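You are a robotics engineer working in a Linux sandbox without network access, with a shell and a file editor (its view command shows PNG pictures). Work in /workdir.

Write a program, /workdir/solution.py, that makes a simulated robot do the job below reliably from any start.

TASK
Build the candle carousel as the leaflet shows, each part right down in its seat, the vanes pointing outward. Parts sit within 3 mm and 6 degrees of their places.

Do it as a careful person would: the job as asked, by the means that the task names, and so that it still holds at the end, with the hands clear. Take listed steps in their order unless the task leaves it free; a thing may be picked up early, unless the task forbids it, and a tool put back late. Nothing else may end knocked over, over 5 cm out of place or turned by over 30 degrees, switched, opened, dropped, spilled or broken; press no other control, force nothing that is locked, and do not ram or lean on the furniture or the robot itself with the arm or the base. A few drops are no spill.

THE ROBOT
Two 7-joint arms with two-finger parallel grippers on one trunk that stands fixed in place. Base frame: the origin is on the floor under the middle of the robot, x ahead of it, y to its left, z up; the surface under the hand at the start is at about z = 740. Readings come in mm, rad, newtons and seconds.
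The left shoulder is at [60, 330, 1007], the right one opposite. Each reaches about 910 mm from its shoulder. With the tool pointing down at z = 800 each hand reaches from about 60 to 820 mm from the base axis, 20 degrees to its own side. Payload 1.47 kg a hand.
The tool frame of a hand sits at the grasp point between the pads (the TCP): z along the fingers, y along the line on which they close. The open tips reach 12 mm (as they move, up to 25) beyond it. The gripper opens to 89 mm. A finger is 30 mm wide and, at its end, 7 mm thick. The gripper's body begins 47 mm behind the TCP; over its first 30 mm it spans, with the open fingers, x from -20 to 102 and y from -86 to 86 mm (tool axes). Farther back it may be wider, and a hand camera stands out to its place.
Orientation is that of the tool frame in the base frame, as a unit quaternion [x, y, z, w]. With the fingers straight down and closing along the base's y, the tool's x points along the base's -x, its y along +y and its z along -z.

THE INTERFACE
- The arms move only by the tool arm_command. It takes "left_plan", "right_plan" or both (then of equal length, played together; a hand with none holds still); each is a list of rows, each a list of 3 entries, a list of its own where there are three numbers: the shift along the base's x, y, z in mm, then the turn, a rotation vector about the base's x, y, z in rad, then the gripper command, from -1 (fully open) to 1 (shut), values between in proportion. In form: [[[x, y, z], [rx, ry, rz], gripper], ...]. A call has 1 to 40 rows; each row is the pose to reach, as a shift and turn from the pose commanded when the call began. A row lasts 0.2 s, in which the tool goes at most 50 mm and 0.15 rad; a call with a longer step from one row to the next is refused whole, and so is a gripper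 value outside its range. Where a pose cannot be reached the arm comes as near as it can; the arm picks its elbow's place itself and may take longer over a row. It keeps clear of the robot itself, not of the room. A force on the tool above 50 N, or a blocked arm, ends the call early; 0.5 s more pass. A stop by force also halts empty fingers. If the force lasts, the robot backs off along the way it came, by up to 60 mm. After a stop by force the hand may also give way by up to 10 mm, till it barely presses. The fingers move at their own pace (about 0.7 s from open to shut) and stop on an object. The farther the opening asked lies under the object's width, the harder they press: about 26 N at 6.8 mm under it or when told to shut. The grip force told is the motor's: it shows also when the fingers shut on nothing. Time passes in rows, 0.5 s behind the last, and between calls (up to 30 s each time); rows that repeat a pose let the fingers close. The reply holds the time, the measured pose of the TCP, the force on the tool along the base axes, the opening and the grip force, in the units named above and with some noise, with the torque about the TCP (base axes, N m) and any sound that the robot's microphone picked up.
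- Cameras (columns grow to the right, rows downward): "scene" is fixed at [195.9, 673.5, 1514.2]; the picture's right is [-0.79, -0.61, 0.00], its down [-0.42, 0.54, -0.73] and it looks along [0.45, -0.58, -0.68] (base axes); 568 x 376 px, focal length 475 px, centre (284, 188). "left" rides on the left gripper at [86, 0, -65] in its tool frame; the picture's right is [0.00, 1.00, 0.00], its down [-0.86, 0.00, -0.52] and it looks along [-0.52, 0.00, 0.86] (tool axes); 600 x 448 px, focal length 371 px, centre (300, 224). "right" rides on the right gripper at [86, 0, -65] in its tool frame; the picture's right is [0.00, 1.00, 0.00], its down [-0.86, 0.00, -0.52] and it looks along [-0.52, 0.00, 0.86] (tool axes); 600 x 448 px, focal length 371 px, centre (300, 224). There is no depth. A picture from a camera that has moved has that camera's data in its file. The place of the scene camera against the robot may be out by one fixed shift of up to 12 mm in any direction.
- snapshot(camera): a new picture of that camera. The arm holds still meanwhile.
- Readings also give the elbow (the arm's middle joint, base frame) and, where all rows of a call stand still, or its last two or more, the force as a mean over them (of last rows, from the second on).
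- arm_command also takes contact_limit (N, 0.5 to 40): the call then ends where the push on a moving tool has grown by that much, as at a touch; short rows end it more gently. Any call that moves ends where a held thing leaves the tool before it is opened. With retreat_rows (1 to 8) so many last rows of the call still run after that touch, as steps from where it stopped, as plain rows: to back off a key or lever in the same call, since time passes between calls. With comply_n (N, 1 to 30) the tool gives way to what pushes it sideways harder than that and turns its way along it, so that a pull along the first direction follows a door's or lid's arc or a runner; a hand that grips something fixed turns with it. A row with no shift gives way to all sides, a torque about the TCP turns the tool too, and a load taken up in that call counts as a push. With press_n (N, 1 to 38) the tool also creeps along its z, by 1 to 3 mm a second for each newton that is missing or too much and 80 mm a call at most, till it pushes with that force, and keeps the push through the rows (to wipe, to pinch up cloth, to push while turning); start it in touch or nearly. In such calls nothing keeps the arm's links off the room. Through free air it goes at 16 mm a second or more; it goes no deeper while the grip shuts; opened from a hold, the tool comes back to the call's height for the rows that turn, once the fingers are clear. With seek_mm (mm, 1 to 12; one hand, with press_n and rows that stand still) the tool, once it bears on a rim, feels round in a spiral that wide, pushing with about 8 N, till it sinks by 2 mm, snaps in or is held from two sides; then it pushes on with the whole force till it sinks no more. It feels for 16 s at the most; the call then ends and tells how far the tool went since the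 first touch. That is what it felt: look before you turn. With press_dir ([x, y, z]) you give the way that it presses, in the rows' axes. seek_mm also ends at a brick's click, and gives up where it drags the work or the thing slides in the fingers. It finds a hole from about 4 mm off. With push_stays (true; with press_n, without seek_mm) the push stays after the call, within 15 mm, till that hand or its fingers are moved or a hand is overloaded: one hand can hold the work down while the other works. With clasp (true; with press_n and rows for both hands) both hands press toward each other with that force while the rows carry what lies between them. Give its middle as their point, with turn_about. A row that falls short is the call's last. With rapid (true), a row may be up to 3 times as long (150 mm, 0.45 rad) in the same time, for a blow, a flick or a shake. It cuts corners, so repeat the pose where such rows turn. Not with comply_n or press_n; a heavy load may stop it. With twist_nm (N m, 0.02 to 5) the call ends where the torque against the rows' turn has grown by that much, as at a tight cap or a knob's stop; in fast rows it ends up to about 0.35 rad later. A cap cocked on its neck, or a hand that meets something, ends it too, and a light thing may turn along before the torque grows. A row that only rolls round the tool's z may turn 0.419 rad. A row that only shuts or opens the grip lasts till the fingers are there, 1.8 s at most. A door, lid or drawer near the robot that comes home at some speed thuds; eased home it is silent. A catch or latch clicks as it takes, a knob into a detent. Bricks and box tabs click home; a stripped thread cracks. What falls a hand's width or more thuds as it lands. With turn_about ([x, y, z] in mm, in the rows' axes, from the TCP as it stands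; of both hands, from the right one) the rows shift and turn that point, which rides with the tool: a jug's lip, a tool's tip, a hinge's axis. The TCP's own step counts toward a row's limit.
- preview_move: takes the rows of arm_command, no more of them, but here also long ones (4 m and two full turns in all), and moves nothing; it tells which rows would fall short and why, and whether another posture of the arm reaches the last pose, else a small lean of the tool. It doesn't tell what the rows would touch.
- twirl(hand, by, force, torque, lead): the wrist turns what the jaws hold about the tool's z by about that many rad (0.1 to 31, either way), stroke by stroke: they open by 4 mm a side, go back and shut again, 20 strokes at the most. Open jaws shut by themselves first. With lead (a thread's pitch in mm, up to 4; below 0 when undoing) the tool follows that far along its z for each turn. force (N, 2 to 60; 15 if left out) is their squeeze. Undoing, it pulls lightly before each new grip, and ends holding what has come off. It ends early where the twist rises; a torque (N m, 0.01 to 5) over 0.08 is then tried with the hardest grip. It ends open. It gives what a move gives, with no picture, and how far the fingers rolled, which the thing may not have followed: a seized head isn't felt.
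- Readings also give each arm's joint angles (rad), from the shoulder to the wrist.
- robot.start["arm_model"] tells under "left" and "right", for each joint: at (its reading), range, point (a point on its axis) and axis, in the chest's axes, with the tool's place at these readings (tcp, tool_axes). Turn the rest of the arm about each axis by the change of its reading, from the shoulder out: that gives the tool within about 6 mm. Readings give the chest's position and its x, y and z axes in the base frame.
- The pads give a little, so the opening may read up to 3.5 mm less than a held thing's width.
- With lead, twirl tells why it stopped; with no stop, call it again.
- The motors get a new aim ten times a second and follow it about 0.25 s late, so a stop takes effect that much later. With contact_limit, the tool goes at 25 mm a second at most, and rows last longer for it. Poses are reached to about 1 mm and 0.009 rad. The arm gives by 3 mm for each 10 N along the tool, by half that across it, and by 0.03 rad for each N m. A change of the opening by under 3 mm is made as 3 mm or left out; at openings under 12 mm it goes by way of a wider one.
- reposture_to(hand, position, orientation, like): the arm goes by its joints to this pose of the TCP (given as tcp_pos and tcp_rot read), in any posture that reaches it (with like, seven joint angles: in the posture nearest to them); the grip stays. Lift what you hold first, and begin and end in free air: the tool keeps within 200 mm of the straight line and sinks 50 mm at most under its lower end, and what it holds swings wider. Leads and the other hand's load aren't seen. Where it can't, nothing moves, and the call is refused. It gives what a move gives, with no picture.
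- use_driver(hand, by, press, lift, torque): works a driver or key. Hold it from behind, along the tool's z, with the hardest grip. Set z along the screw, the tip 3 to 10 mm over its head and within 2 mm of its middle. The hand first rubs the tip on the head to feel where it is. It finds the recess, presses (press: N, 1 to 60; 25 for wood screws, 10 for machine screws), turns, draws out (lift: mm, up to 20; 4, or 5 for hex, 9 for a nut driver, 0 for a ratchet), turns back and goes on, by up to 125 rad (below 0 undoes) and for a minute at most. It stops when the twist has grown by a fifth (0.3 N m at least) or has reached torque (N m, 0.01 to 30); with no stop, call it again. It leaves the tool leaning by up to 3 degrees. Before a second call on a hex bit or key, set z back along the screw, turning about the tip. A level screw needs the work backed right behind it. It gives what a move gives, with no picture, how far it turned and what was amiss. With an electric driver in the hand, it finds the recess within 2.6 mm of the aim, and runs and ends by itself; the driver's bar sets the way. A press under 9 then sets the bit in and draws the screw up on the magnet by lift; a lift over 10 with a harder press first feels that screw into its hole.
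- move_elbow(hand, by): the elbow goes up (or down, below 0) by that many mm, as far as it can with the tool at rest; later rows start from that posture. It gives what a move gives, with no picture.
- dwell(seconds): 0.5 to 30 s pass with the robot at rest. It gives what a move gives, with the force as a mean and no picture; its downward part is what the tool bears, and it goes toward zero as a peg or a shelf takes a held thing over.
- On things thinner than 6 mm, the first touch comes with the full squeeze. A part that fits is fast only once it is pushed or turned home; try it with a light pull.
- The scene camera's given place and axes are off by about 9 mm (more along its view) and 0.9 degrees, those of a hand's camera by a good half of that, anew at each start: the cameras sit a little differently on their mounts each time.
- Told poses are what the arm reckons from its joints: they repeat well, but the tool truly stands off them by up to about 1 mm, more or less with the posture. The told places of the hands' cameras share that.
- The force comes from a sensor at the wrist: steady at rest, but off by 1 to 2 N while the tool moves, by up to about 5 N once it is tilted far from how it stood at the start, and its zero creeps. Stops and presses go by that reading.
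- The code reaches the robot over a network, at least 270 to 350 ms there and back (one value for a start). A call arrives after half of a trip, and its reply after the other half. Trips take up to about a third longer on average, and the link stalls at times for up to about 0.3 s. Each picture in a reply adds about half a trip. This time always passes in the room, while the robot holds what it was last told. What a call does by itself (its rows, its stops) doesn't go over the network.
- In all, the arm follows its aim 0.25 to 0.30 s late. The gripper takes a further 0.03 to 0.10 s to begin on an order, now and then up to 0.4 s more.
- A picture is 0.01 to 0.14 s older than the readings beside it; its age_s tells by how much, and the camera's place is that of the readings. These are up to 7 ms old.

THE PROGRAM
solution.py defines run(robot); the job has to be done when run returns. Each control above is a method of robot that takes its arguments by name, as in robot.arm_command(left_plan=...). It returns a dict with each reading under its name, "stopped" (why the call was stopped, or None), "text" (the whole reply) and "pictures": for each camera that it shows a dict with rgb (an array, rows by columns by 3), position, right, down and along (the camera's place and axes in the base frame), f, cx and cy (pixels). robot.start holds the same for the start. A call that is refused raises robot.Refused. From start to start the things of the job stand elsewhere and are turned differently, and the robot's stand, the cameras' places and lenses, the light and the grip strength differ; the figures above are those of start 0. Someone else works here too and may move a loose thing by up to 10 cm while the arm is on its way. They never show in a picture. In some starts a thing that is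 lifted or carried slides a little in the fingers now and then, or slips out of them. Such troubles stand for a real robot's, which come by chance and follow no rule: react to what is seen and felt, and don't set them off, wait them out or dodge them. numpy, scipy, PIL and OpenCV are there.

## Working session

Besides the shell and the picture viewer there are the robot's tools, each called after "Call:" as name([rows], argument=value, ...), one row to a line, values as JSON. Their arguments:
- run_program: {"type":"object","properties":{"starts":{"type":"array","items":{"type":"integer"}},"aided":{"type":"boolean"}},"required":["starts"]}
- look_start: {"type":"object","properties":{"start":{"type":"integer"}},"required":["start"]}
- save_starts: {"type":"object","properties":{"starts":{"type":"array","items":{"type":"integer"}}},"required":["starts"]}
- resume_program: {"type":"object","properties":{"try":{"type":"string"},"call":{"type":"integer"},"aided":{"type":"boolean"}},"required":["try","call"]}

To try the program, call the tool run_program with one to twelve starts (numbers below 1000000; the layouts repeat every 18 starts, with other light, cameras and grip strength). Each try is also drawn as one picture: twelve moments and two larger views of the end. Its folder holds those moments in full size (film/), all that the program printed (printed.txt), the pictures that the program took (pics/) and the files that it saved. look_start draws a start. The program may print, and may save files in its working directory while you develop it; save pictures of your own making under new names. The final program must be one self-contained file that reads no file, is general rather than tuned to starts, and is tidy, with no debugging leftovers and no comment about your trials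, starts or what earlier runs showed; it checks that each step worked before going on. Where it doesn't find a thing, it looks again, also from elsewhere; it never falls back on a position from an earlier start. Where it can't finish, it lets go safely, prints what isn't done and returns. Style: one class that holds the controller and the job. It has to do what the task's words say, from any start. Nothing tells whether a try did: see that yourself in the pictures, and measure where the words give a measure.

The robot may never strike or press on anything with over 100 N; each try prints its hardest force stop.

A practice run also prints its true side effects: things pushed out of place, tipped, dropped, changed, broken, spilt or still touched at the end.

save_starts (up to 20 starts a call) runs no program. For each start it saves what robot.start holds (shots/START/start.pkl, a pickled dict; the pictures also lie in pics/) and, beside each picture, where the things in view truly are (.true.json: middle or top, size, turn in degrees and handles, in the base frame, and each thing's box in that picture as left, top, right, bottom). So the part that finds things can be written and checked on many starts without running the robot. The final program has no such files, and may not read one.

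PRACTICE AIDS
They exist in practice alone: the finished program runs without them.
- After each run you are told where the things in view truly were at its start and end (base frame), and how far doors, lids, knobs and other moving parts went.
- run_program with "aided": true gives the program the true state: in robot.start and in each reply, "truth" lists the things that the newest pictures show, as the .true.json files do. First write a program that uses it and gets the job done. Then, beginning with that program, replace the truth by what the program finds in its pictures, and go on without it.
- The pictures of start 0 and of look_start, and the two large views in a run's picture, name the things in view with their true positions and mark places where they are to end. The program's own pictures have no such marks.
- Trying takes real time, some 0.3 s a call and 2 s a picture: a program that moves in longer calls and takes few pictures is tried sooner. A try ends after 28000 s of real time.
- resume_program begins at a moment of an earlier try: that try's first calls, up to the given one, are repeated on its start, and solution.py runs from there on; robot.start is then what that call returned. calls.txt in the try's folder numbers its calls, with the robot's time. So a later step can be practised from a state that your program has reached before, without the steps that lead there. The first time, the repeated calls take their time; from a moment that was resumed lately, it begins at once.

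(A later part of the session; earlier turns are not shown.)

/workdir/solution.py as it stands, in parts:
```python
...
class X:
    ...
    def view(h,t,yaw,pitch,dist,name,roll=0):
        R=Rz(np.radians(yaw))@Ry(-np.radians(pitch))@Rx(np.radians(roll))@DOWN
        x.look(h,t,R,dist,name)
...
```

View /workdir/tmp/a.png

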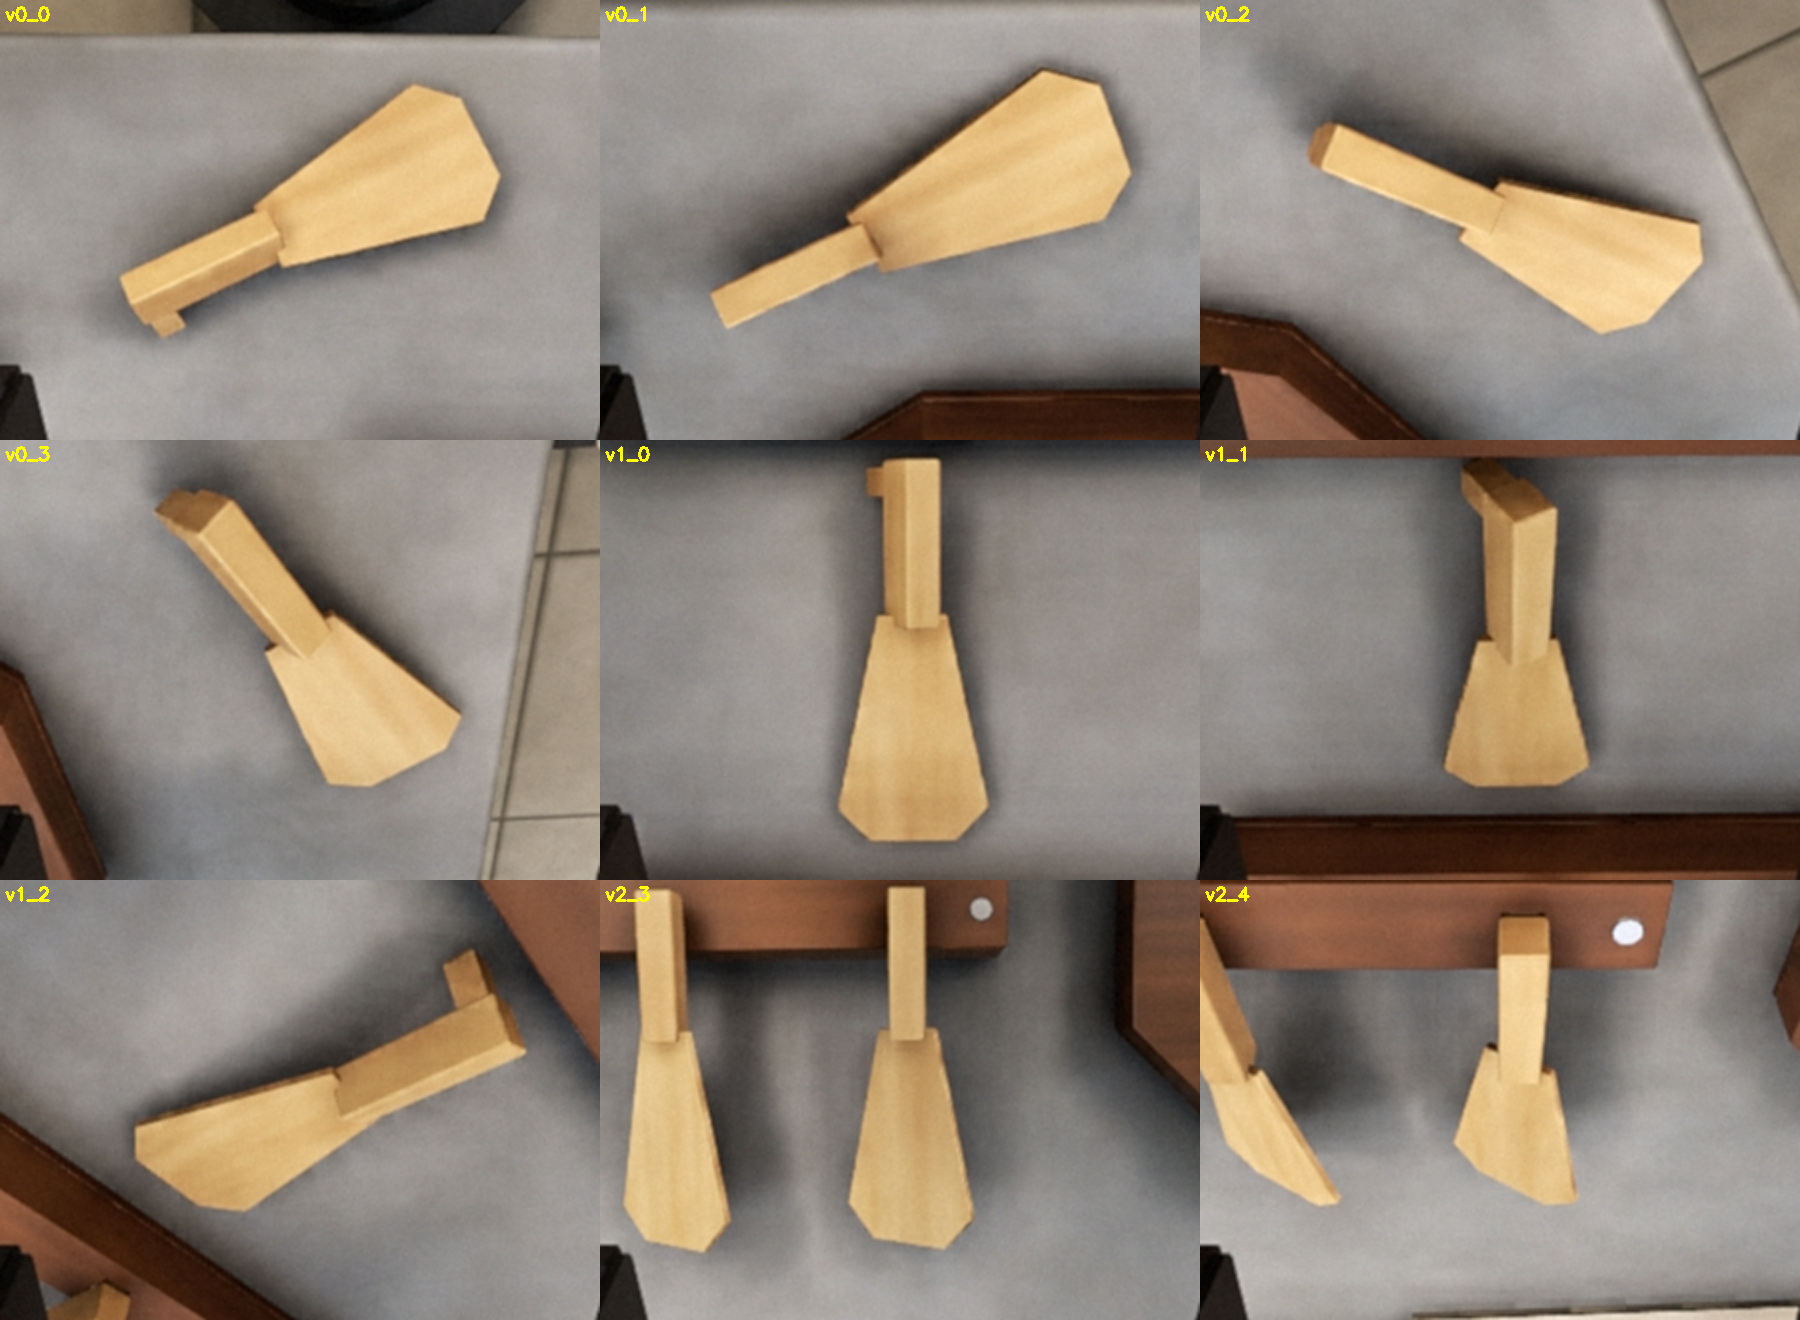

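View /workdir/tmp/b.png

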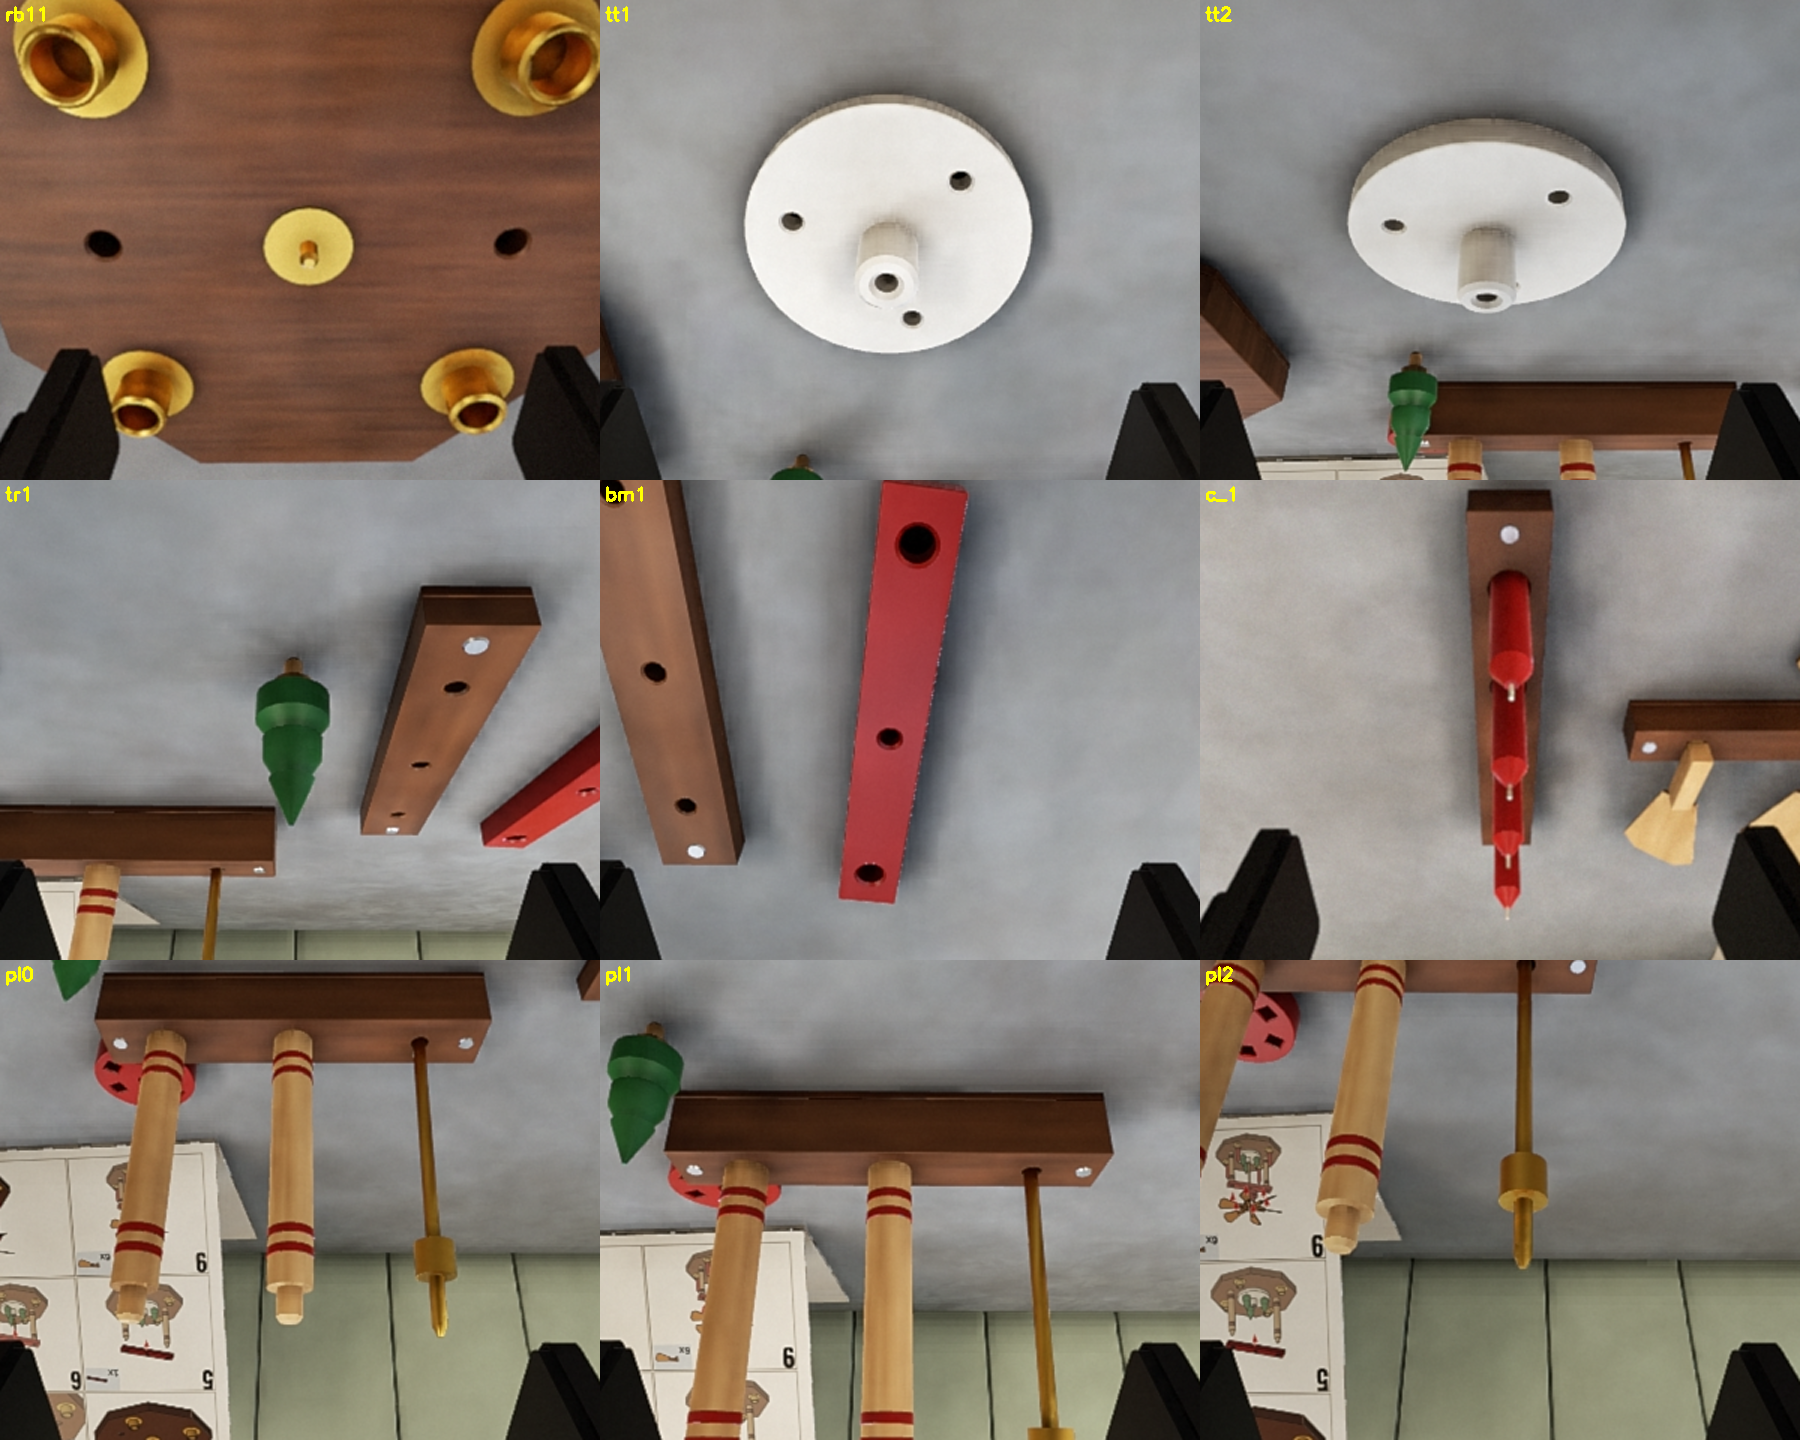

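```bash
cd /workdir; mkdir -p src; cat > tmp/fitlib.py <<'E'
"""offline shape measuring"""
import numpy as np, cv2, pickle
from types import SimpleNamespace as NS
from scipy.spatial import ConvexHull
from scipy.spatial.transform import Rotation as Rot
from scipy.optimize import least_squares
from scipy.ndimage import map_coordinates
from PIL import Image
def frame(R=np.eye(3),p=(0,0,0)):
    T=np.eye(4); T[:3,:3]=R; T[:3,3]=p; return T
def rot(v): return cv2.Rodrigues(np.array(v,float))[0]
def apply(T,X): return X@T[:3,:3].T+T[:3,3]
inv=np.linalg.inv
def ring(r,z,n=48,at=(0,0),ph=0):
    a=np.arange(n)*2*np.pi/n+ph
    return np.c_[at[0]+r*np.cos(a),at[1]+r*np.sin(a),np.full(n,float(z))]
def lathe(*prof,n=48,at=(0,0),ph=0): return np.vstack([ring(r,z,n,at,ph) for r,z in prof])
def box(xs,ys,zs): return np.array([[x,y,z] for x in xs for y in ys for z in zs],float)
def load(path):
    pic,r,t=pickle.load(open(path,'rb'))
    R=np.c_[pic['right'],pic['down'],pic['along']]; U,_,V=np.linalg.svd(R)
    return NS(rgb=pic['rgb'],T=frame(U@V,pic['position']),f=pic['f'],r=r,name=path,truth=t,img=cv2.GaussianBlur(pic['rgb'].astype(np.float32),(0,0),0.6))
def proj(Xc,f): return Xc[:,:2]/Xc[:,2:]*f+[299.5,223.5]
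def score(c,col):
    r,g,b=c[...,0],c[...,1],c[...,2]; s=r+g+b+30
    return {'brown':lambda:(r-b)/s*4,'brass':lambda:(g-b)/s*5,'wood':lambda:(r-b)/s*4,'green':lambda:(g-(r+b)/2)/s*4,'red':lambda:(r-g)/s*3,
            'dark':lambda:-np.log(s),'black':lambda:-np.log(s),'white':lambda:np.log(s)*2}[col]()
def samples(pieces,Tc,f,step=3,occl=()):
    """pieces: (colour, verts, used). Tc: part->camera"""
    eye=inv(Tc)[:3,3]; out=[]
    planes=[]
    for col,V,*_ in pieces:
        flat=np.linalg.svd(V-V.mean(0))[1][2]<1e-6
        planes.append(None if flat else ConvexHull(V).equations)
    for k,(col,V,*use) in enumerate(pieces):
        if use and not use[0]: continue
        C=apply(Tc,V)
        if C[:,2].min()<5: continue
        uv=proj(C,f); h=cv2.convexHull(uv.astype(np.float32),returnPoints=False)[:,0]
        a,b=h,np.roll(h,-1); L=np.linalg.norm(uv[b]-uv[a],axis=1); cum=np.r_[0,np.cumsum(L)]
        s=np.arange(step/2,cum[-1],step); i=np.searchsorted(cum,s)-1; t=(s-cum[i])/L[i]
        d=(uv[b]-uv[a])[i]/L[i,None]; n=np.c_[d[:,1],-d[:,0]]
        X=V[a[i]]*(1-t[:,None])+V[b[i]]*t[:,None]; u=proj(apply(Tc,X),f)
        if np.mean(np.sum(n*(u-uv.mean(0)),1))<0: n=-n
        ok=(u[:,0]>6)&(u[:,0]<593)&(u[:,1]>6)&(u[:,1]<441)
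        for j,(c2,V2,*_) in enumerate(pieces):
            if j==k or planes[j] is None: continue
            for off in (0,2.0):
                Cc=np.c_[(u+n*off-[299.5,223.5])/f,np.ones(len(u))]*apply(Tc,X)[:,2:]
                D=apply(inv(Tc),Cc)-eye
                den=D@planes[j][:,:3].T; num=-(planes[j][:,:3]@eye+planes[j][:,3])
                tt=num/np.where(abs(den)<1e-9,1e-9,den)
                t0=np.where(den<0,tt,-1e9).max(1); t1=np.where(den>0,tt,1e9).min(1)
                hit=t0<t1
                ok&=~(hit&((c2==col)|(t0<1-3.0/np.linalg.norm(D,axis=1))))
        for q in np.nonzero(ok)[0]: out.append((k,a[i[q]],b[i[q]],t[q],*u[q],*n[q]))
    return np.array(out).reshape(-1,8)
def search(view,S,cols,w,minc=0.12):
    o=np.arange(-w-3,w+3.01,0.5); P=S[:,None,4:6]+o[None,:,None]*S[:,None,6:8]
    prof=cv2.remap(view.img,P[...,0].astype(np.float32),P[...,1].astype(np.float32),cv2.INTER_LINEAR,borderMode=cv2.BORDER_REPLICATE)
    sc=np.zeros(prof.shape[:2])
    for c in set(cols): m=np.array(cols)==c; sc[m]=score(prof[m],c)
    g=sc[:,4:-8]-sc[:,8:-4]
    j=g.argmax(1)+6; ar=np.arange(len(S)); good=g.max(1)>minc
    idx=j[:,None]+np.arange(-5,6); loc=prof[ar[:,None],idx]
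    d=loc[:,:2].mean(1)-loc[:,-2:].mean(1); l=np.einsum('ijk,ik->ij',loc,d); gr=np.maximum(l[:,:-1]-l[:,1:],0)**2
    pos=o[j]+(gr*(np.arange(10)-4.5)*0.5).sum(1)/(gr.sum(1)+1e-9)
    fing=(prof[ar,np.minimum(j+6,len(o)-1)].sum(1)<70)|((prof[ar,j-6].sum(1)<70)&(np.array(cols)!='dark'))
    good&=~fing|(np.array(cols)=='black')
    return S[:,4:6]+pos[:,None]*S[:,6:8],good
def solve(P,free,scene,views,ws=(10,6,3,2,2),verbose=True):
    """scene(P,view)-> list of (pieces, T part->camera)"""
    P=dict(P)
    for w in ws:
        obs=[]
        for v in views:
            for m,(pieces,Tc) in enumerate(scene(P,v)):
                S=samples(pieces,Tc,P.get('f',v.f))
                if not len(S): continue
                E,good=search(v,S,[pieces[int(k)][0] for k in S[:,0]],w)
                off=np.r_[0,np.cumsum([len(p[1]) for p in pieces])]
                S,E=S[good],E[good]; k=S[:,0].astype(int)
                obs.append((v,m,off[k]+S[:,1].astype(int),off[k]+S[:,2].astype(int),S[:,3:4],S[:,6:8],E))
        x0=np.array([P[k] for k in free],float)
        def res(x,split=False):
            Q=dict(P); Q.update(zip(free,x)); out=[]; cache={}
            for v,m,a,b,t,n,E in obs:
                if id(v) not in cache: cache[id(v)]=scene(Q,v)
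                pieces,Tc=cache[id(v)][m]; V=np.vstack([p[1] for p in pieces])
                out.append(((proj(apply(Tc,V[a]*(1-t)+V[b]*t),Q.get('f',v.f))-E)*n).sum(1)+Q.get('bias',0))
            if split: return out
            return np.concatenate(out+[(x-x0)*0.05])
        s=least_squares(res,x0,loss='cauchy',f_scale=max(0.4,w/4),max_nfev=12,x_scale='jac')
        P.update(zip(free,s.x))
    if verbose:
        print('n',len(s.fun),'med',np.median(abs(s.fun)).round(3),' '.join(f'{k}={P[k]:.2f}' for k in free))
    return P
def draw(P,scene,views,out,cols=3,sc=2,crop=None):
    ims=[]
    for v in views:
        im=cv2.resize(v.rgb,None,fx=sc,fy=sc,interpolation=cv2.INTER_CUBIC).copy()
        for pieces,Tc in scene(P,v):
            for s in samples(pieces,Tc,P.get('f',v.f),step=4): cv2.circle(im,tuple(np.round((s[4:6]+.5)*sc-.5).astype(int).tolist()),1,(0,255,255),-1)
        if crop: im=im[int(crop[1]*sc):int(crop[3]*sc),int(crop[0]*sc):int(crop[2]*sc)]
        ims.append(im)
    while len(ims)%cols: ims.append(ims[0]*0)
    Image.fromarray(np.vstack([np.hstack(ims[i:i+cols]) for i in range(0,len(ims),cols)])).save(out)
def six(P,k): return frame(rot(np.radians([P[k+'a'],P[k+'b'],P[k+'c']])),[P[k+'x'],P[k+'y'],P[k+'z']])
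def K(k,s='xyzabc'): return [k+c for c in s]
E
cat > tmp/f1.py <<'E'
from fitlib import *
d='../runs/005_start17/'
from functools import lru_cache
def base(P):
    return base_(*[P[k] for k in 'H R hx hr hd cr fr ft dr dt'.split()])
@lru_cache(50)
def base_(H,R,hx,hr,hd,cr,fr,ft,dr,dt):
    p=[('brown',lathe((R,0),(R,H),n=8,ph=np.pi/8))]
    for s in(-1,1): p.append(('dark',ring(hr,H-hd,24,(s*hx,0))))
    for a in range(4):
        at=cr*np.array([np.cos(np.pi/4+a*np.pi/2),np.sin(np.pi/4+a*np.pi/2)])
        p.append(('brass',lathe((fr,H),(fr,H+ft),at=at,n=32))); p.append(('brass',lathe((10.5,H),(10.5,40),at=at,n=16),False))
    p.append(('brass',lathe((dr,H),(dr,H+dt),n=32)))
    return p
def scene(P,v):
    h=v.name.split('/')[-1][0]
    return [(base(P),inv(v.T@six(P,h))@six(P,'B'))]
P=dict(H=22,R=108.2,hx=65,hr=5.3,hd=1,cr=80,fr=16,ft=1,dr=14,dt=1,f=370.6,bias=0)
P.update({k:0 for k in K('r')+K('l')+K('B')}); P.update(Bx=533,By=-20,Bz=740,Bc=-90)
views=[load(d+f'rb{i}.pkl') for i in (0,1,2,3,4,8,9,10,11)]+[load(d+f'lb{i}.pkl') for i in (0,1,2,3,4,6,7,8)]
if __name__=='__main__':
    P=solve(P,K('r')+K('l')+K('B','xyc')+['R','H'],scene,views,(14,10,6))
    P=solve(P,K('r')+K('l')+K('B','xyzc')+'H R hx hr hd cr fr dr'.split(),scene,views,(6,3,2))
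    pickle.dump(P,open('P17.pkl','wb'))
    P2=solve(P,K('r')+K('l')+K('B','xyzc')+'H R hx hr hd cr fr dr f ft dt'.split(),scene,views,(2,2))
    draw(P,scene,[views[i] for i in (2,4,8,11)],'a.png',2,1.5)
E
cd tmp; time python3 f1.py
```

```text
n 8902 med 0.795 rx=-5.11 ry=0.71 rz=3.17 ra=-0.37 rb=0.56 rc=0.12 lx=2.21 ly=-2.05 lz=17.46 la=0.31 lb=0.18 lc=-0.48 Bx=533.56 By=-20.68 Bc=-89.84 R=110.09 H=22.36
n 8916 med 0.403 rx=-5.33 ry=1.25 rz=-9.47 ra=-0.23 rb=0.58 rc=0.05 lx=2.18 ly=-2.11 lz=4.03 la=0.37 lb=0.22 lc=-0.51 Bx=533.47 By=-20.64 Bz=740.98 Bc=-89.78 H=21.36 R=115.93 hx=65.83 hr=5.30 hd=1.93 cr=84.84 fr=17.09 dr=14.22
n 8982 med 0.332 rx=-5.36 ry=2.05 rz=-11.72 ra=-0.08 rb=0.58 rc=0.08 lx=2.48 ly=-1.01 lz=1.88 la=0.60 lb=0.20 lc=-0.49 Bx=533.43 By=-20.58 Bz=742.21 Bc=-89.81 H=20.56 R=119.91 hx=68.16 hr=5.45 hd=1.90 cr=87.58 fr=17.45 dr=14.54 f=360.32 ft=2.49 dt=1.90
real	0m27.863s
user	0m18.200s
sys	0m0.559s
```

View /workdir/tmp/a.png

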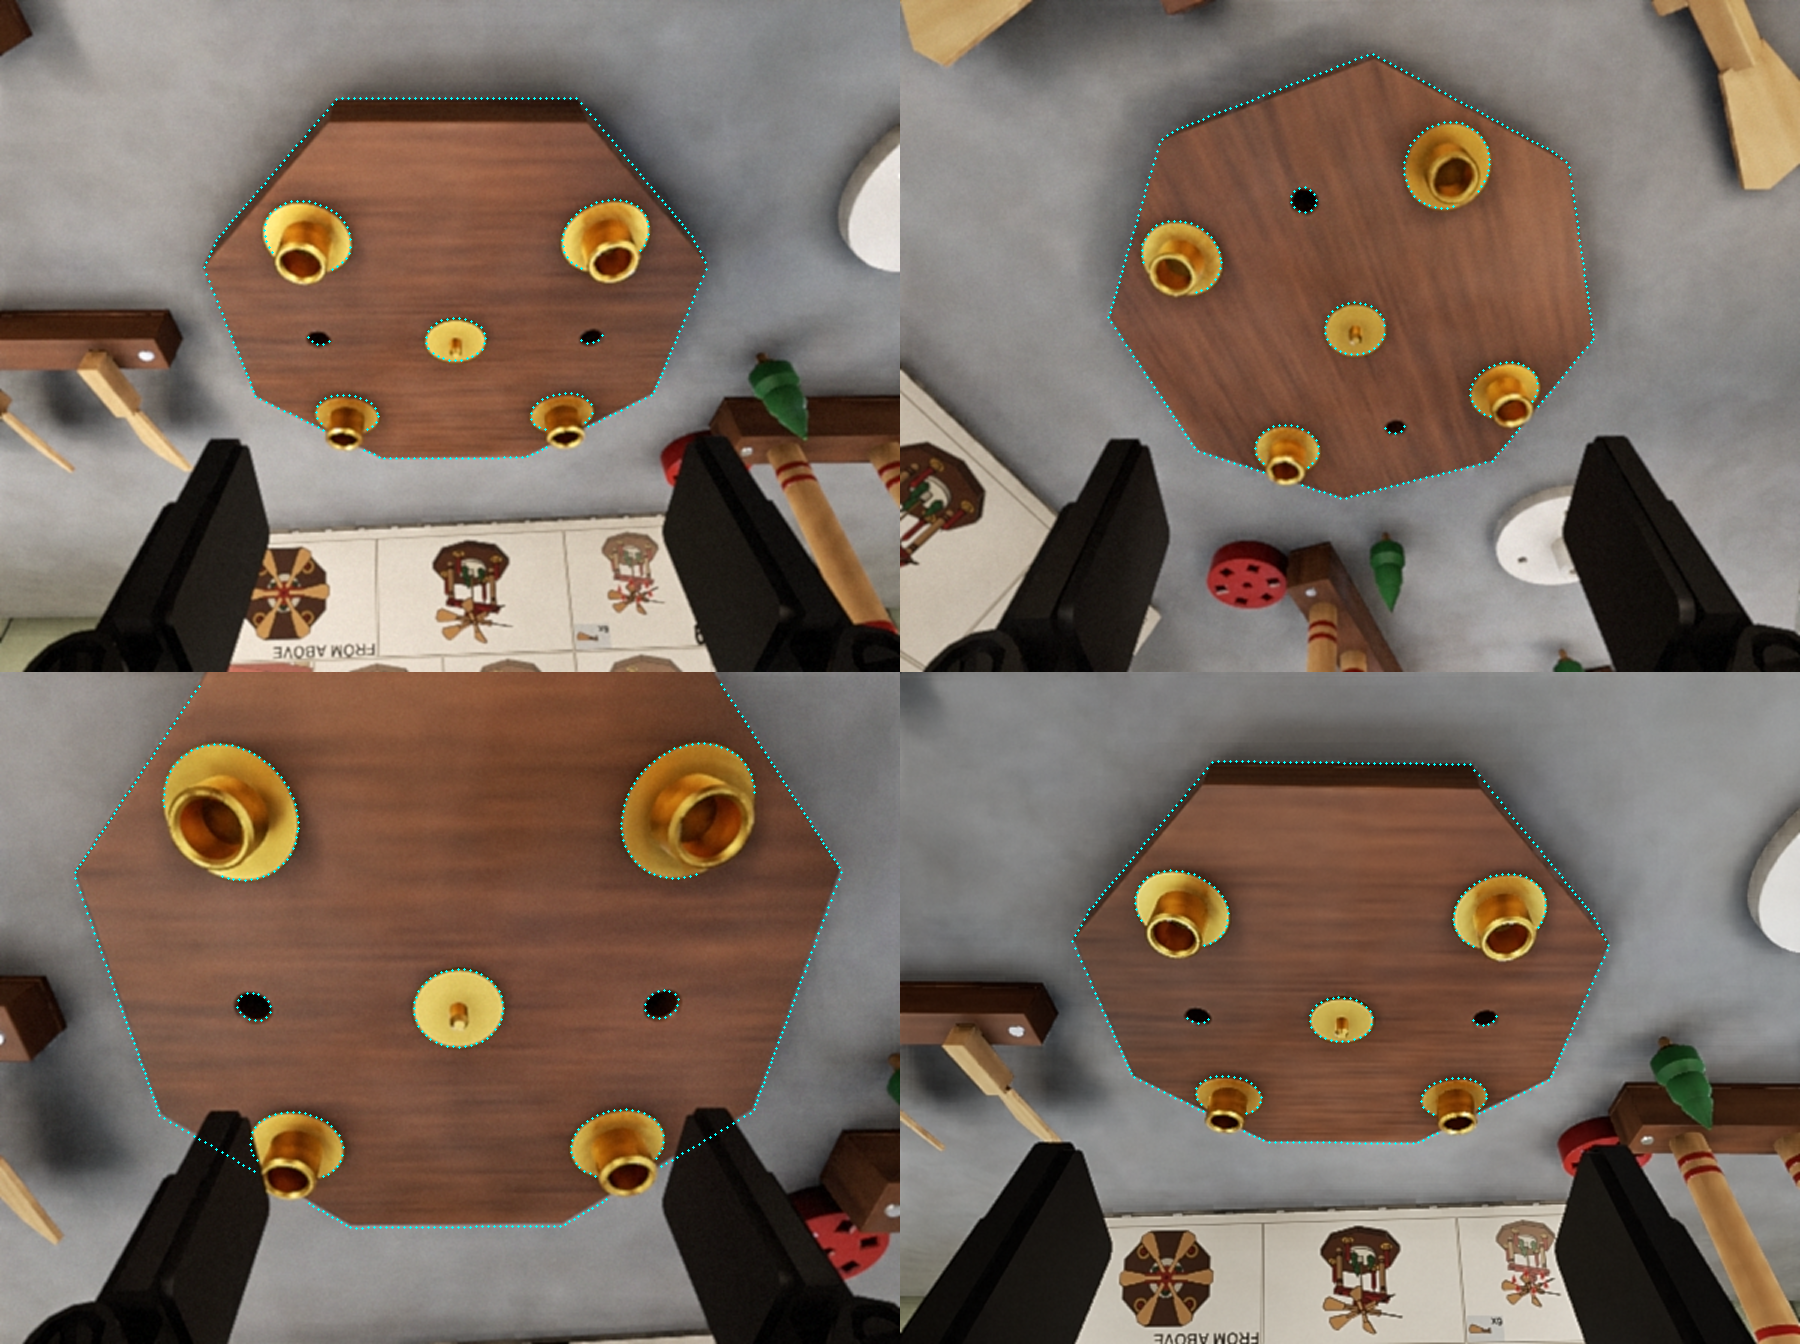

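```bash
cd /workdir/tmp; python3 - <<'E'
s=open('fitlib.py').read()
s=s.replace("def proj(Xc,f): return Xc[:,:2]/Xc[:,2:]*f+[299.5,223.5]","""def proj(Xc,f):
    x=Xc[:,:2]/Xc[:,2:]; r2=np.minimum((x*x).sum(1,keepdims=True),1.5)
    return x*(1+f[1]*r2+f[4]*r2*r2)*f[0]+[299.5+f[2],223.5+f[3]]
def hand(v): return v.hand
def lens(P,v): h=v.hand; return (P.get(h+'f',370.6),P.get(h+'k',0)*0.01,P.get(h+'u',0),P.get(h+'v',0),P.get(h+'q',0)*0.01)""")
s=s.replace("P.get('f',v.f)","lens(P,v)").replace("Q.get('f',v.f)","lens(Q,v)")
s=s.replace("Cc=np.c_[(u+n*off-[299.5,223.5])/f,np.ones(len(u))]*apply(Tc,X)[:,2:]","Cc=apply(Tc,X); Cc=Cc+np.c_[n*off/f[0],np.zeros(len(u))]*Cc[:,2:]")
s=s.replace("return NS(rgb=","return NS(hand='l' if np.linalg.norm(pic['position']-np.array(r['left_tcp_pos']))<np.linalg.norm(pic['position']-np.array(r['right_tcp_pos'])) else 'r',rgb=")
s=s.replace("    if verbose:\n","    if verbose==2: print([round(float(np.median(abs(o))),2) for o in res(s.x,True)])\n    if verbose:\n")
open('fitlib.py','w').write(s)
E
cat > f2.py <<'E'
from f1 import *
P=pickle.load(open('P17.pkl','rb'))
for h in 'rl': P.update({h+'f':370.6,h+'k':0,h+'u':0,h+'v':0,h+'q':0})
sh='H R hx hr hd cr fr dr ft dt'.split()
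P=solve(P,K('r','xyzabcfk')+K('l','xyzabcfk')+K('B','xyzc')+sh,scene,views,(4,3,2),2)
pickle.dump(P,open('P17b.pkl','wb'))
P=solve(P,K('r','xyzabcfkuvq')+K('l','xyzabcfkuvq')+K('B','xyzc')+sh,scene,views,(2,2),2)
E
time python3 f2.py
```

```text
[0.3, 0.23, 0.38, 0.35, 0.33, 0.27, 0.31, 0.41, 0.32, 0.22, 0.28, 0.49, 0.41, 0.32, 0.26, 0.3, 0.31]
n 9004 med 0.315 rx=-5.35 ry=2.16 rz=-14.30 ra=-0.06 rb=0.57 rc=0.10 rf=362.38 rk=2.52 lx=2.58 ly=-0.82 lz=-0.53 la=0.63 lb=0.17 lc=-0.46 lf=361.51 lk=3.65 Bx=533.43 By=-20.60 Bz=741.89 Bc=-89.84 H=20.87 R=119.86 hx=68.36 hr=5.46 hd=1.83 cr=87.74 fr=17.42 dr=14.61 ft=2.51 dt=1.99
[0.28, 0.23, 0.37, 0.34, 0.3, 0.28, 0.3, 0.43, 0.28, 0.22, 0.28, 0.48, 0.4, 0.33, 0.25, 0.31, 0.32]
n 9010 med 0.31 rx=-5.38 ry=2.19 rz=-14.99 ra=-0.16 rb=0.66 rc=0.08 rf=363.41 rk=4.53 ru=0.58 rv=0.79 rq=-1.98 lx=2.47 ly=-0.71 lz=-1.36 la=0.51 lb=0.08 lc=-0.49 lf=362.64 lk=6.09 lu=-0.76 lv=1.03 lq=-3.43 Bx=533.42 By=-20.58 Bz=741.82 Bc=-89.81 H=20.86 R=119.52 hx=68.29 hr=5.44 hd=1.85 cr=87.57 fr=17.36 dr=14.61 ft=2.47 dt=1.98
real	0m12.683s
user	0m10.819s
sys	0m0.297s
```

```bash
cd /workdir/tmp; cat > f3.py <<'E'
from f1 import *
P=pickle.load(open('P17b.pkl','rb'))
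sh='H hx hr hd cr fr dr ft dt'.split()
sc=116.9/P['R']
for k in sh+['R']: P[k]*=sc
for i,v in enumerate(views):
    v.i=f'v{i}_'
    T=inv(v.T@six(P,v.hand))@six(P,'B'); T[:3,3]*=sc
    r=np.degrees(Rot.from_matrix(T[:3,:3]).as_rotvec())
    P.update(zip(K(v.i),np.r_[T[:3,3],r]))
def scene2(P,v): return [(base(P),six(P,v.i))]
free=sum([K(v.i) for v in views],[])
P=solve(P,sh+['rf','lf','rk','lk']+free,scene2,views,(3,2),0)
print({k:round(P[k],2) for k in sh+['rf','lf','rk','lk']})
pickle.dump(P,open('P17c.pkl','wb'))
# residual picture
ims=[]
for v in [views[i] for i in (2,8,10,11)]:
    pieces,Tc=scene2(P,v)[0]
    S=samples(pieces,Tc,lens(P,v)); E,g=search(v,S,[pieces[int(k)][0] for k in S[:,0]],2)
    r=((E-S[:,4:6])*S[:,6:8]).sum(1); print(np.median(abs(r[g])))
    im=cv2.resize(v.rgb,None,fx=1.5,fy=1.5)//2
    for s,x in zip(S[g],r[g]): cv2.line(im,tuple(((s[4:6])*1.5).astype(int).tolist()),tuple(((s[4:6]+s[6:8]*x*25)*1.5).astype(int).tolist()),(0,255,255),1)
    ims.append(im)
Image.fromarray(np.vstack([np.hstack(ims[:2]),np.hstack(ims[2:])])).save('a.png')
# hand-eye
for h in 'rl':
    vs=[v for v in views if v.hand==h]
    def res(x):
        Q=dict(zip(K('m')+K('B'),x)); o=[]
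        for v in vs:
            D=inv(six(Q,'B'))@v.T@six(Q,'m')@six(P,v.i)
            o.append(np.r_[D[:3,3],Rot.from_matrix(D[:3,:3]).as_rotvec()*100])
        return np.ravel(o)
    s=least_squares(res,[0]*6+[533,-20,740,0,0,-90]); print(h,s.x.round(2)); print(s.fun.reshape(-1,6).round(2))
E
time python3 f3.py
```

```text
{'H': np.float64(20.97), 'hx': np.float64(66.51), 'hr': np.float64(5.32), 'hd': np.float64(1.89), 'cr': np.float64(85.49), 'fr': np.float64(17.08), 'dr': np.float64(14.21), 'ft': np.float64(2.09), 'dt': np.float64(1.84), 'rf': np.float64(364.7), 'lf': np.float64(364.55), 'rk': np.float64(0.63), 'lk': np.float64(0.61)}
0.25227626799547237
0.24377043941657317
0.13187435852273113
0.31562440651736934
r [-5.1300e+00  1.3100e+00 -8.1300e+00 -1.8000e-01  5.8000e-01  7.0000e-02
  5.3315e+02 -2.0520e+01  7.4168e+02 -1.7000e-01  1.4000e-01 -8.9790e+01]
[[ 0.23 -0.36  1.18 -0.15  0.12 -0.04]
 [ 0.13  0.14  0.84  0.36  0.01 -0.1 ]
 [ 0.09 -0.13  0.31 -0.37 -0.04  0.11]
 [-0.05 -0.11  0.37 -0.16 -0.2   0.06]
 [-0.02 -0.04 -0.04  0.04 -0.29  0.05]
 [-0.23 -0.01 -0.55  0.29 -0.12 -0.06]
 [ 0.17  0.04 -0.59 -0.14  0.23 -0.02]
 [-0.33 -0.01 -0.17 -0.04  0.25  0.01]
 [ 0.    0.48 -1.36  0.16  0.03 -0.01]]
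l [ 2.9300e+00 -1.2600e+00  6.1800e+00  5.1000e-01  7.0000e-02 -3.4000e-01
  5.3383e+02 -2.0750e+01  7.4128e+02 -1.5000e-01  1.0000e-01 -8.9980e+01]
[[-0.13 -0.15  0.75 -0.12 -0.1   0.04]
 [ 0.    0.12  0.4   0.21 -0.02  0.02]
 [-0.33  0.12 -0.26 -0.29 -0.04  0.07]
 [ 0.01  0.31 -0.65  0.   -0.    0.05]
 [-0.03 -0.22  0.14  0.09  0.34 -0.03]
 [ 0.14 -0.09 -0.36  0.01 -0.18 -0.06]
 [ 0.27  0.05 -0.14  0.1   0.11  0.05]
 [ 0.06 -0.14  0.12 -0.01 -0.1  -0.12]]
real	0m14.730s
user	0m13.633s
sys	0m0.327s
```

View /workdir/tmp/a.png

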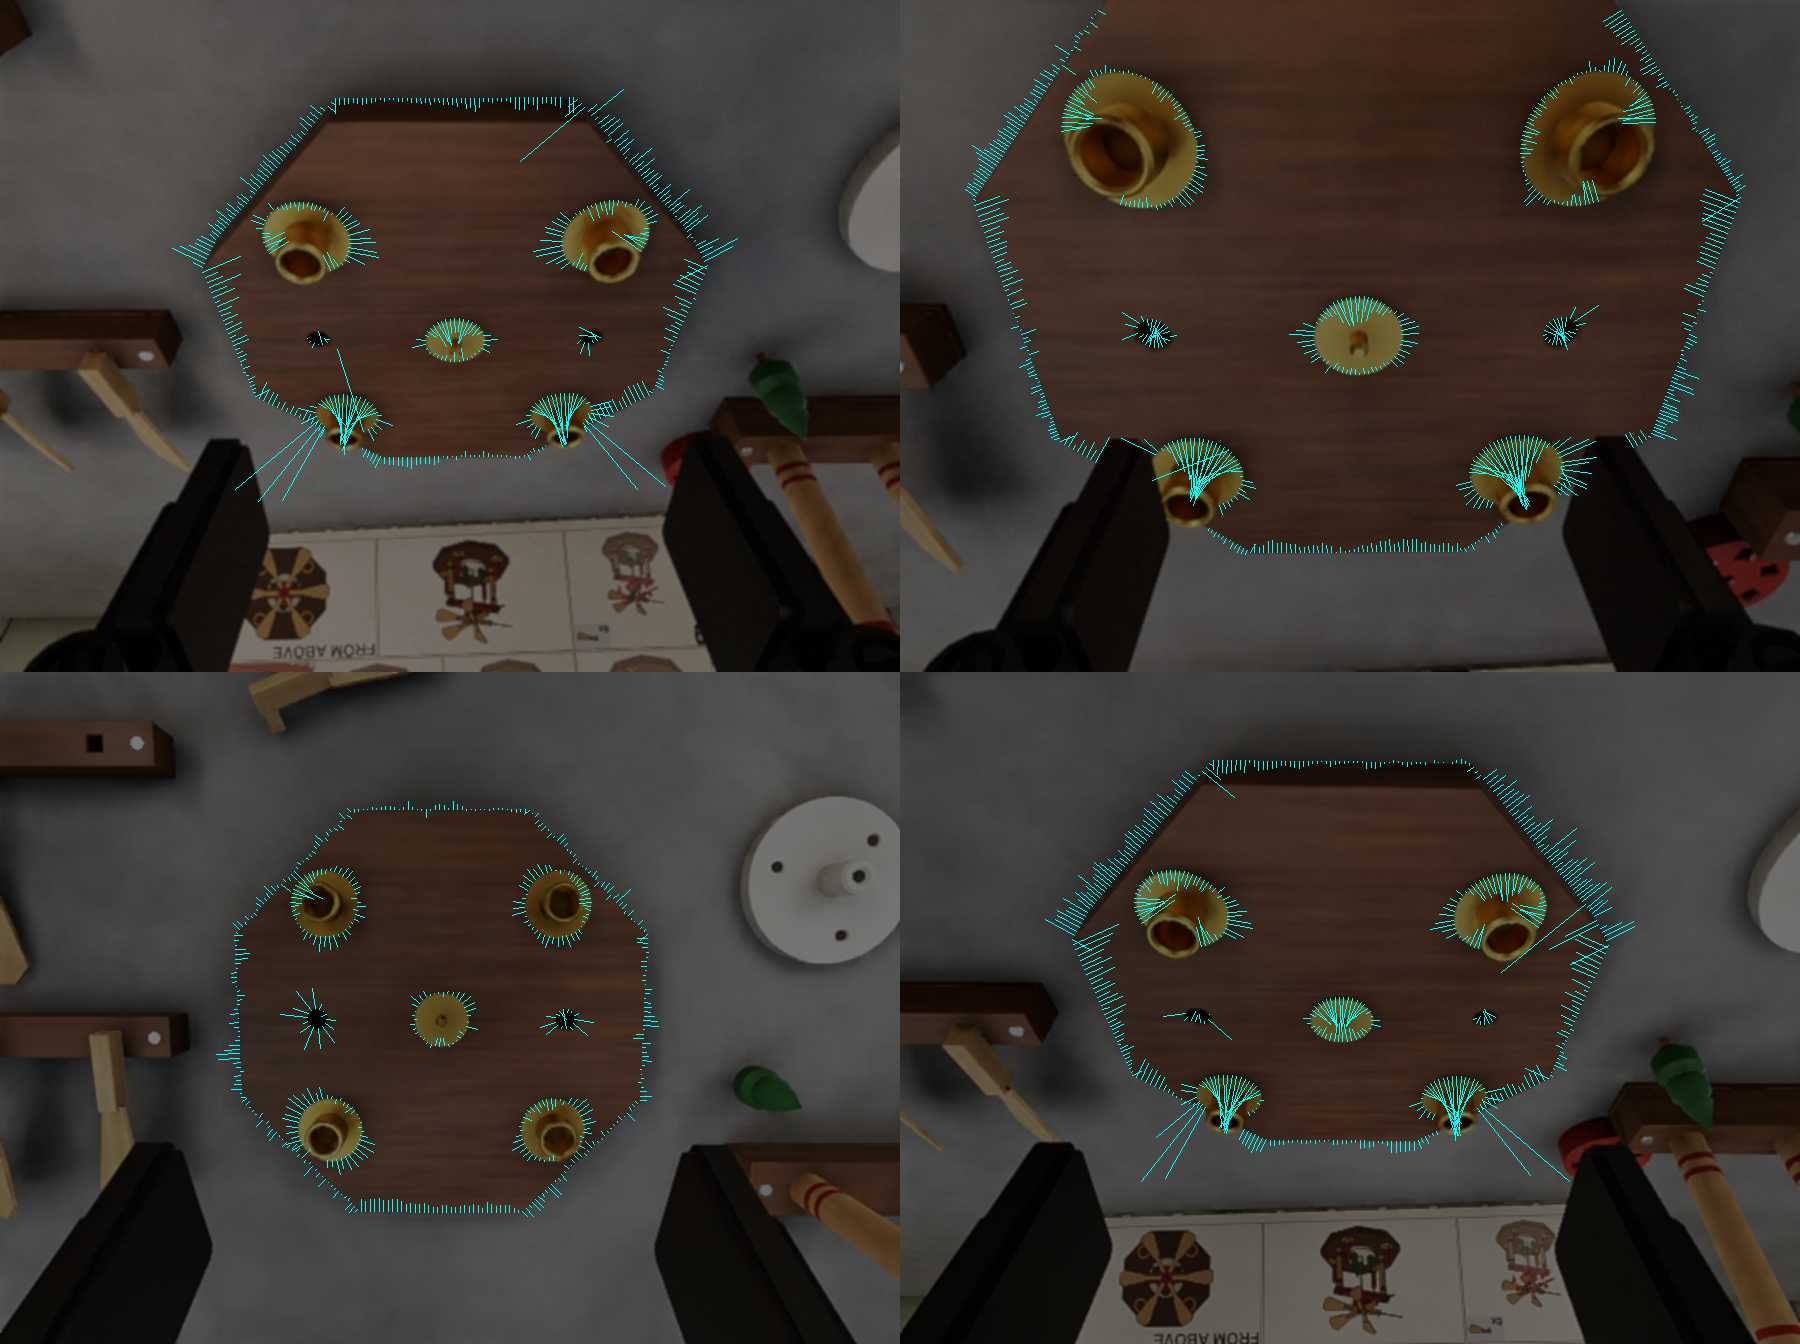

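```bash
cd /workdir/tmp; python3 - <<'E'
s=open('f1.py').read()
s=s.replace("p=[('brown',lathe((R,0),(R,H),n=8,ph=np.pi/8))]","p=[('brown',ring(R,H,n=8,ph=np.pi/8)),('brown',lathe((R-.01,0),(R-.01,H-.01),n=8,ph=np.pi/8),False)]")
s=s.replace("lathe((fr,H),(fr,H+ft),at=at,n=32)","ring(fr,H+ft,at=at,n=48)").replace("lathe((dr,H),(dr,H+dt),n=32)","ring(dr,H+dt,n=48)").replace("(10.5,H),(10.5,40)","(12,H),(12,41)")
open('f1.py','w').write(s)
s=open('f3.py').read()
s=s.replace("sh='H hx","sh='hx").replace("sh+['R']","sh+['R','H']")
open('f3.py','w').write(s)
E
python3 f3.py; cat > f2.py <<'E'
from f1 import *
P=pickle.load(open('P17c.pkl','rb'))
for h in 'rl': P.update({h+'f':370.6,h+'k':0,h+'u':0,h+'v':0,h+'q':0})
sh='R hx hr hd cr fr dr ft dt'.split()
P=solve(P,K('r')+K('l')+K('B','xyzc')+sh,scene,views,(4,3,2),2)
pickle.dump(P,open('P17d.pkl','wb'))
P=solve(P,K('r','xyzabcfk')+K('l','xyzabcfk')+K('B','xyzc')+sh+['bias'],scene,views,(2,2),2)
E
python3 f2.py
```

```text
{'hx': np.float64(66.1), 'hr': np.float64(5.25), 'hd': np.float64(0.4), 'cr': np.float64(85.06), 'fr': np.float64(17.29), 'dr': np.float64(14.38), 'ft': np.float64(2.49), 'dt': np.float64(2.61), 'rf': np.float64(372.27), 'lf': np.float64(372.7), 'rk': np.float64(0.1), 'lk': np.float64(0.09)}
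0.13349889588228736
0.12180476966444069
0.11269692496576672
0.11106936096754627
r [-5.0700e+00  1.4700e+00 -1.1640e+01 -9.0000e-02  5.7000e-01  9.0000e-02
  5.3298e+02 -2.0490e+01  7.4063e+02 -1.3000e-01  1.0000e-01 -8.9820e+01]
[[ 0.14  0.24  0.07 -0.09  0.09  0.04]
 [ 0.12  0.08 -0.14  0.19  0.05 -0.09]
 [ 0.06 -0.05  0.32  0.05 -0.06  0.11]
 [-0.17  0.12  0.1  -0.03  0.04  0.05]
 [ 0.15 -0.    0.03  0.08 -0.2   0.  ]
 [-0.05 -0.06 -0.18  0.06 -0.07 -0.04]
 [ 0.17 -0.02 -0.32 -0.14 -0.04 -0.05]
 [-0.42  0.03 -0.2   0.02  0.1  -0.03]
 [ 0.   -0.33  0.31 -0.13  0.08  0.01]]
l [ 2.8500e+00 -1.0300e+00  1.8700e+00  5.8000e-01  1.0000e-01 -3.9000e-01
  5.3372e+02 -2.0600e+01  7.4039e+02 -8.0000e-02  1.0000e-02 -8.9910e+01]
[[-0.14  0.32 -0.16 -0.12 -0.07  0.04]
 [ 0.04  0.1  -0.16  0.11  0.02 -0.01]
 [-0.26 -0.09  0.03  0.03 -0.02  0.02]
 [-0.08  0.23 -0.31  0.01 -0.07  0.05]
 [-0.04 -0.11  0.15  0.11  0.25  0.03]
 [ 0.11 -0.2   0.16 -0.09 -0.08 -0.07]
 [ 0.26 -0.12  0.19 -0.03 -0.04 -0.02]
 [ 0.13 -0.13  0.09 -0.02  0.02 -0.03]]
[0.22, 0.19, 0.27, 0.36, 0.23, 0.21, 0.26, 0.32, 0.21, 0.15, 0.23, 0.24, 0.35, 0.22, 0.18, 0.27, 0.26]
n 7519 med 0.239 rx=-5.14 ry=2.16 rz=-10.02 ra=-0.04 rb=0.56 rc=0.09 lx=2.43 ly=-0.54 lz=3.44 la=0.69 lb=0.18 lc=-0.48 Bx=533.39 By=-20.56 Bz=740.82 Bc=-89.82 R=116.63 hx=65.90 hr=5.24 hd=0.26 cr=84.77 fr=17.22 dr=14.32 ft=2.65 dt=2.72
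[0.19, 0.19, 0.23, 0.32, 0.25, 0.19, 0.23, 0.32, 0.19, 0.14, 0.23, 0.24, 0.35, 0.21, 0.18, 0.27, 0.26]
n 7448 med 0.227 rx=-5.14 ry=2.27 rz=-12.25 ra=-0.02 rb=0.55 rc=0.11 rf=370.83 rk=2.34 lx=2.54 ly=-0.42 lz=1.66 la=0.71 lb=0.16 lc=-0.46 lf=370.06 lk=2.71 Bx=533.40 By=-20.58 Bz=740.87 Bc=-89.85 R=116.86 hx=66.34 hr=5.09 hd=0.31 cr=85.23 fr=17.12 dr=14.28 ft=2.66 dt=2.76 bias=0.22
```

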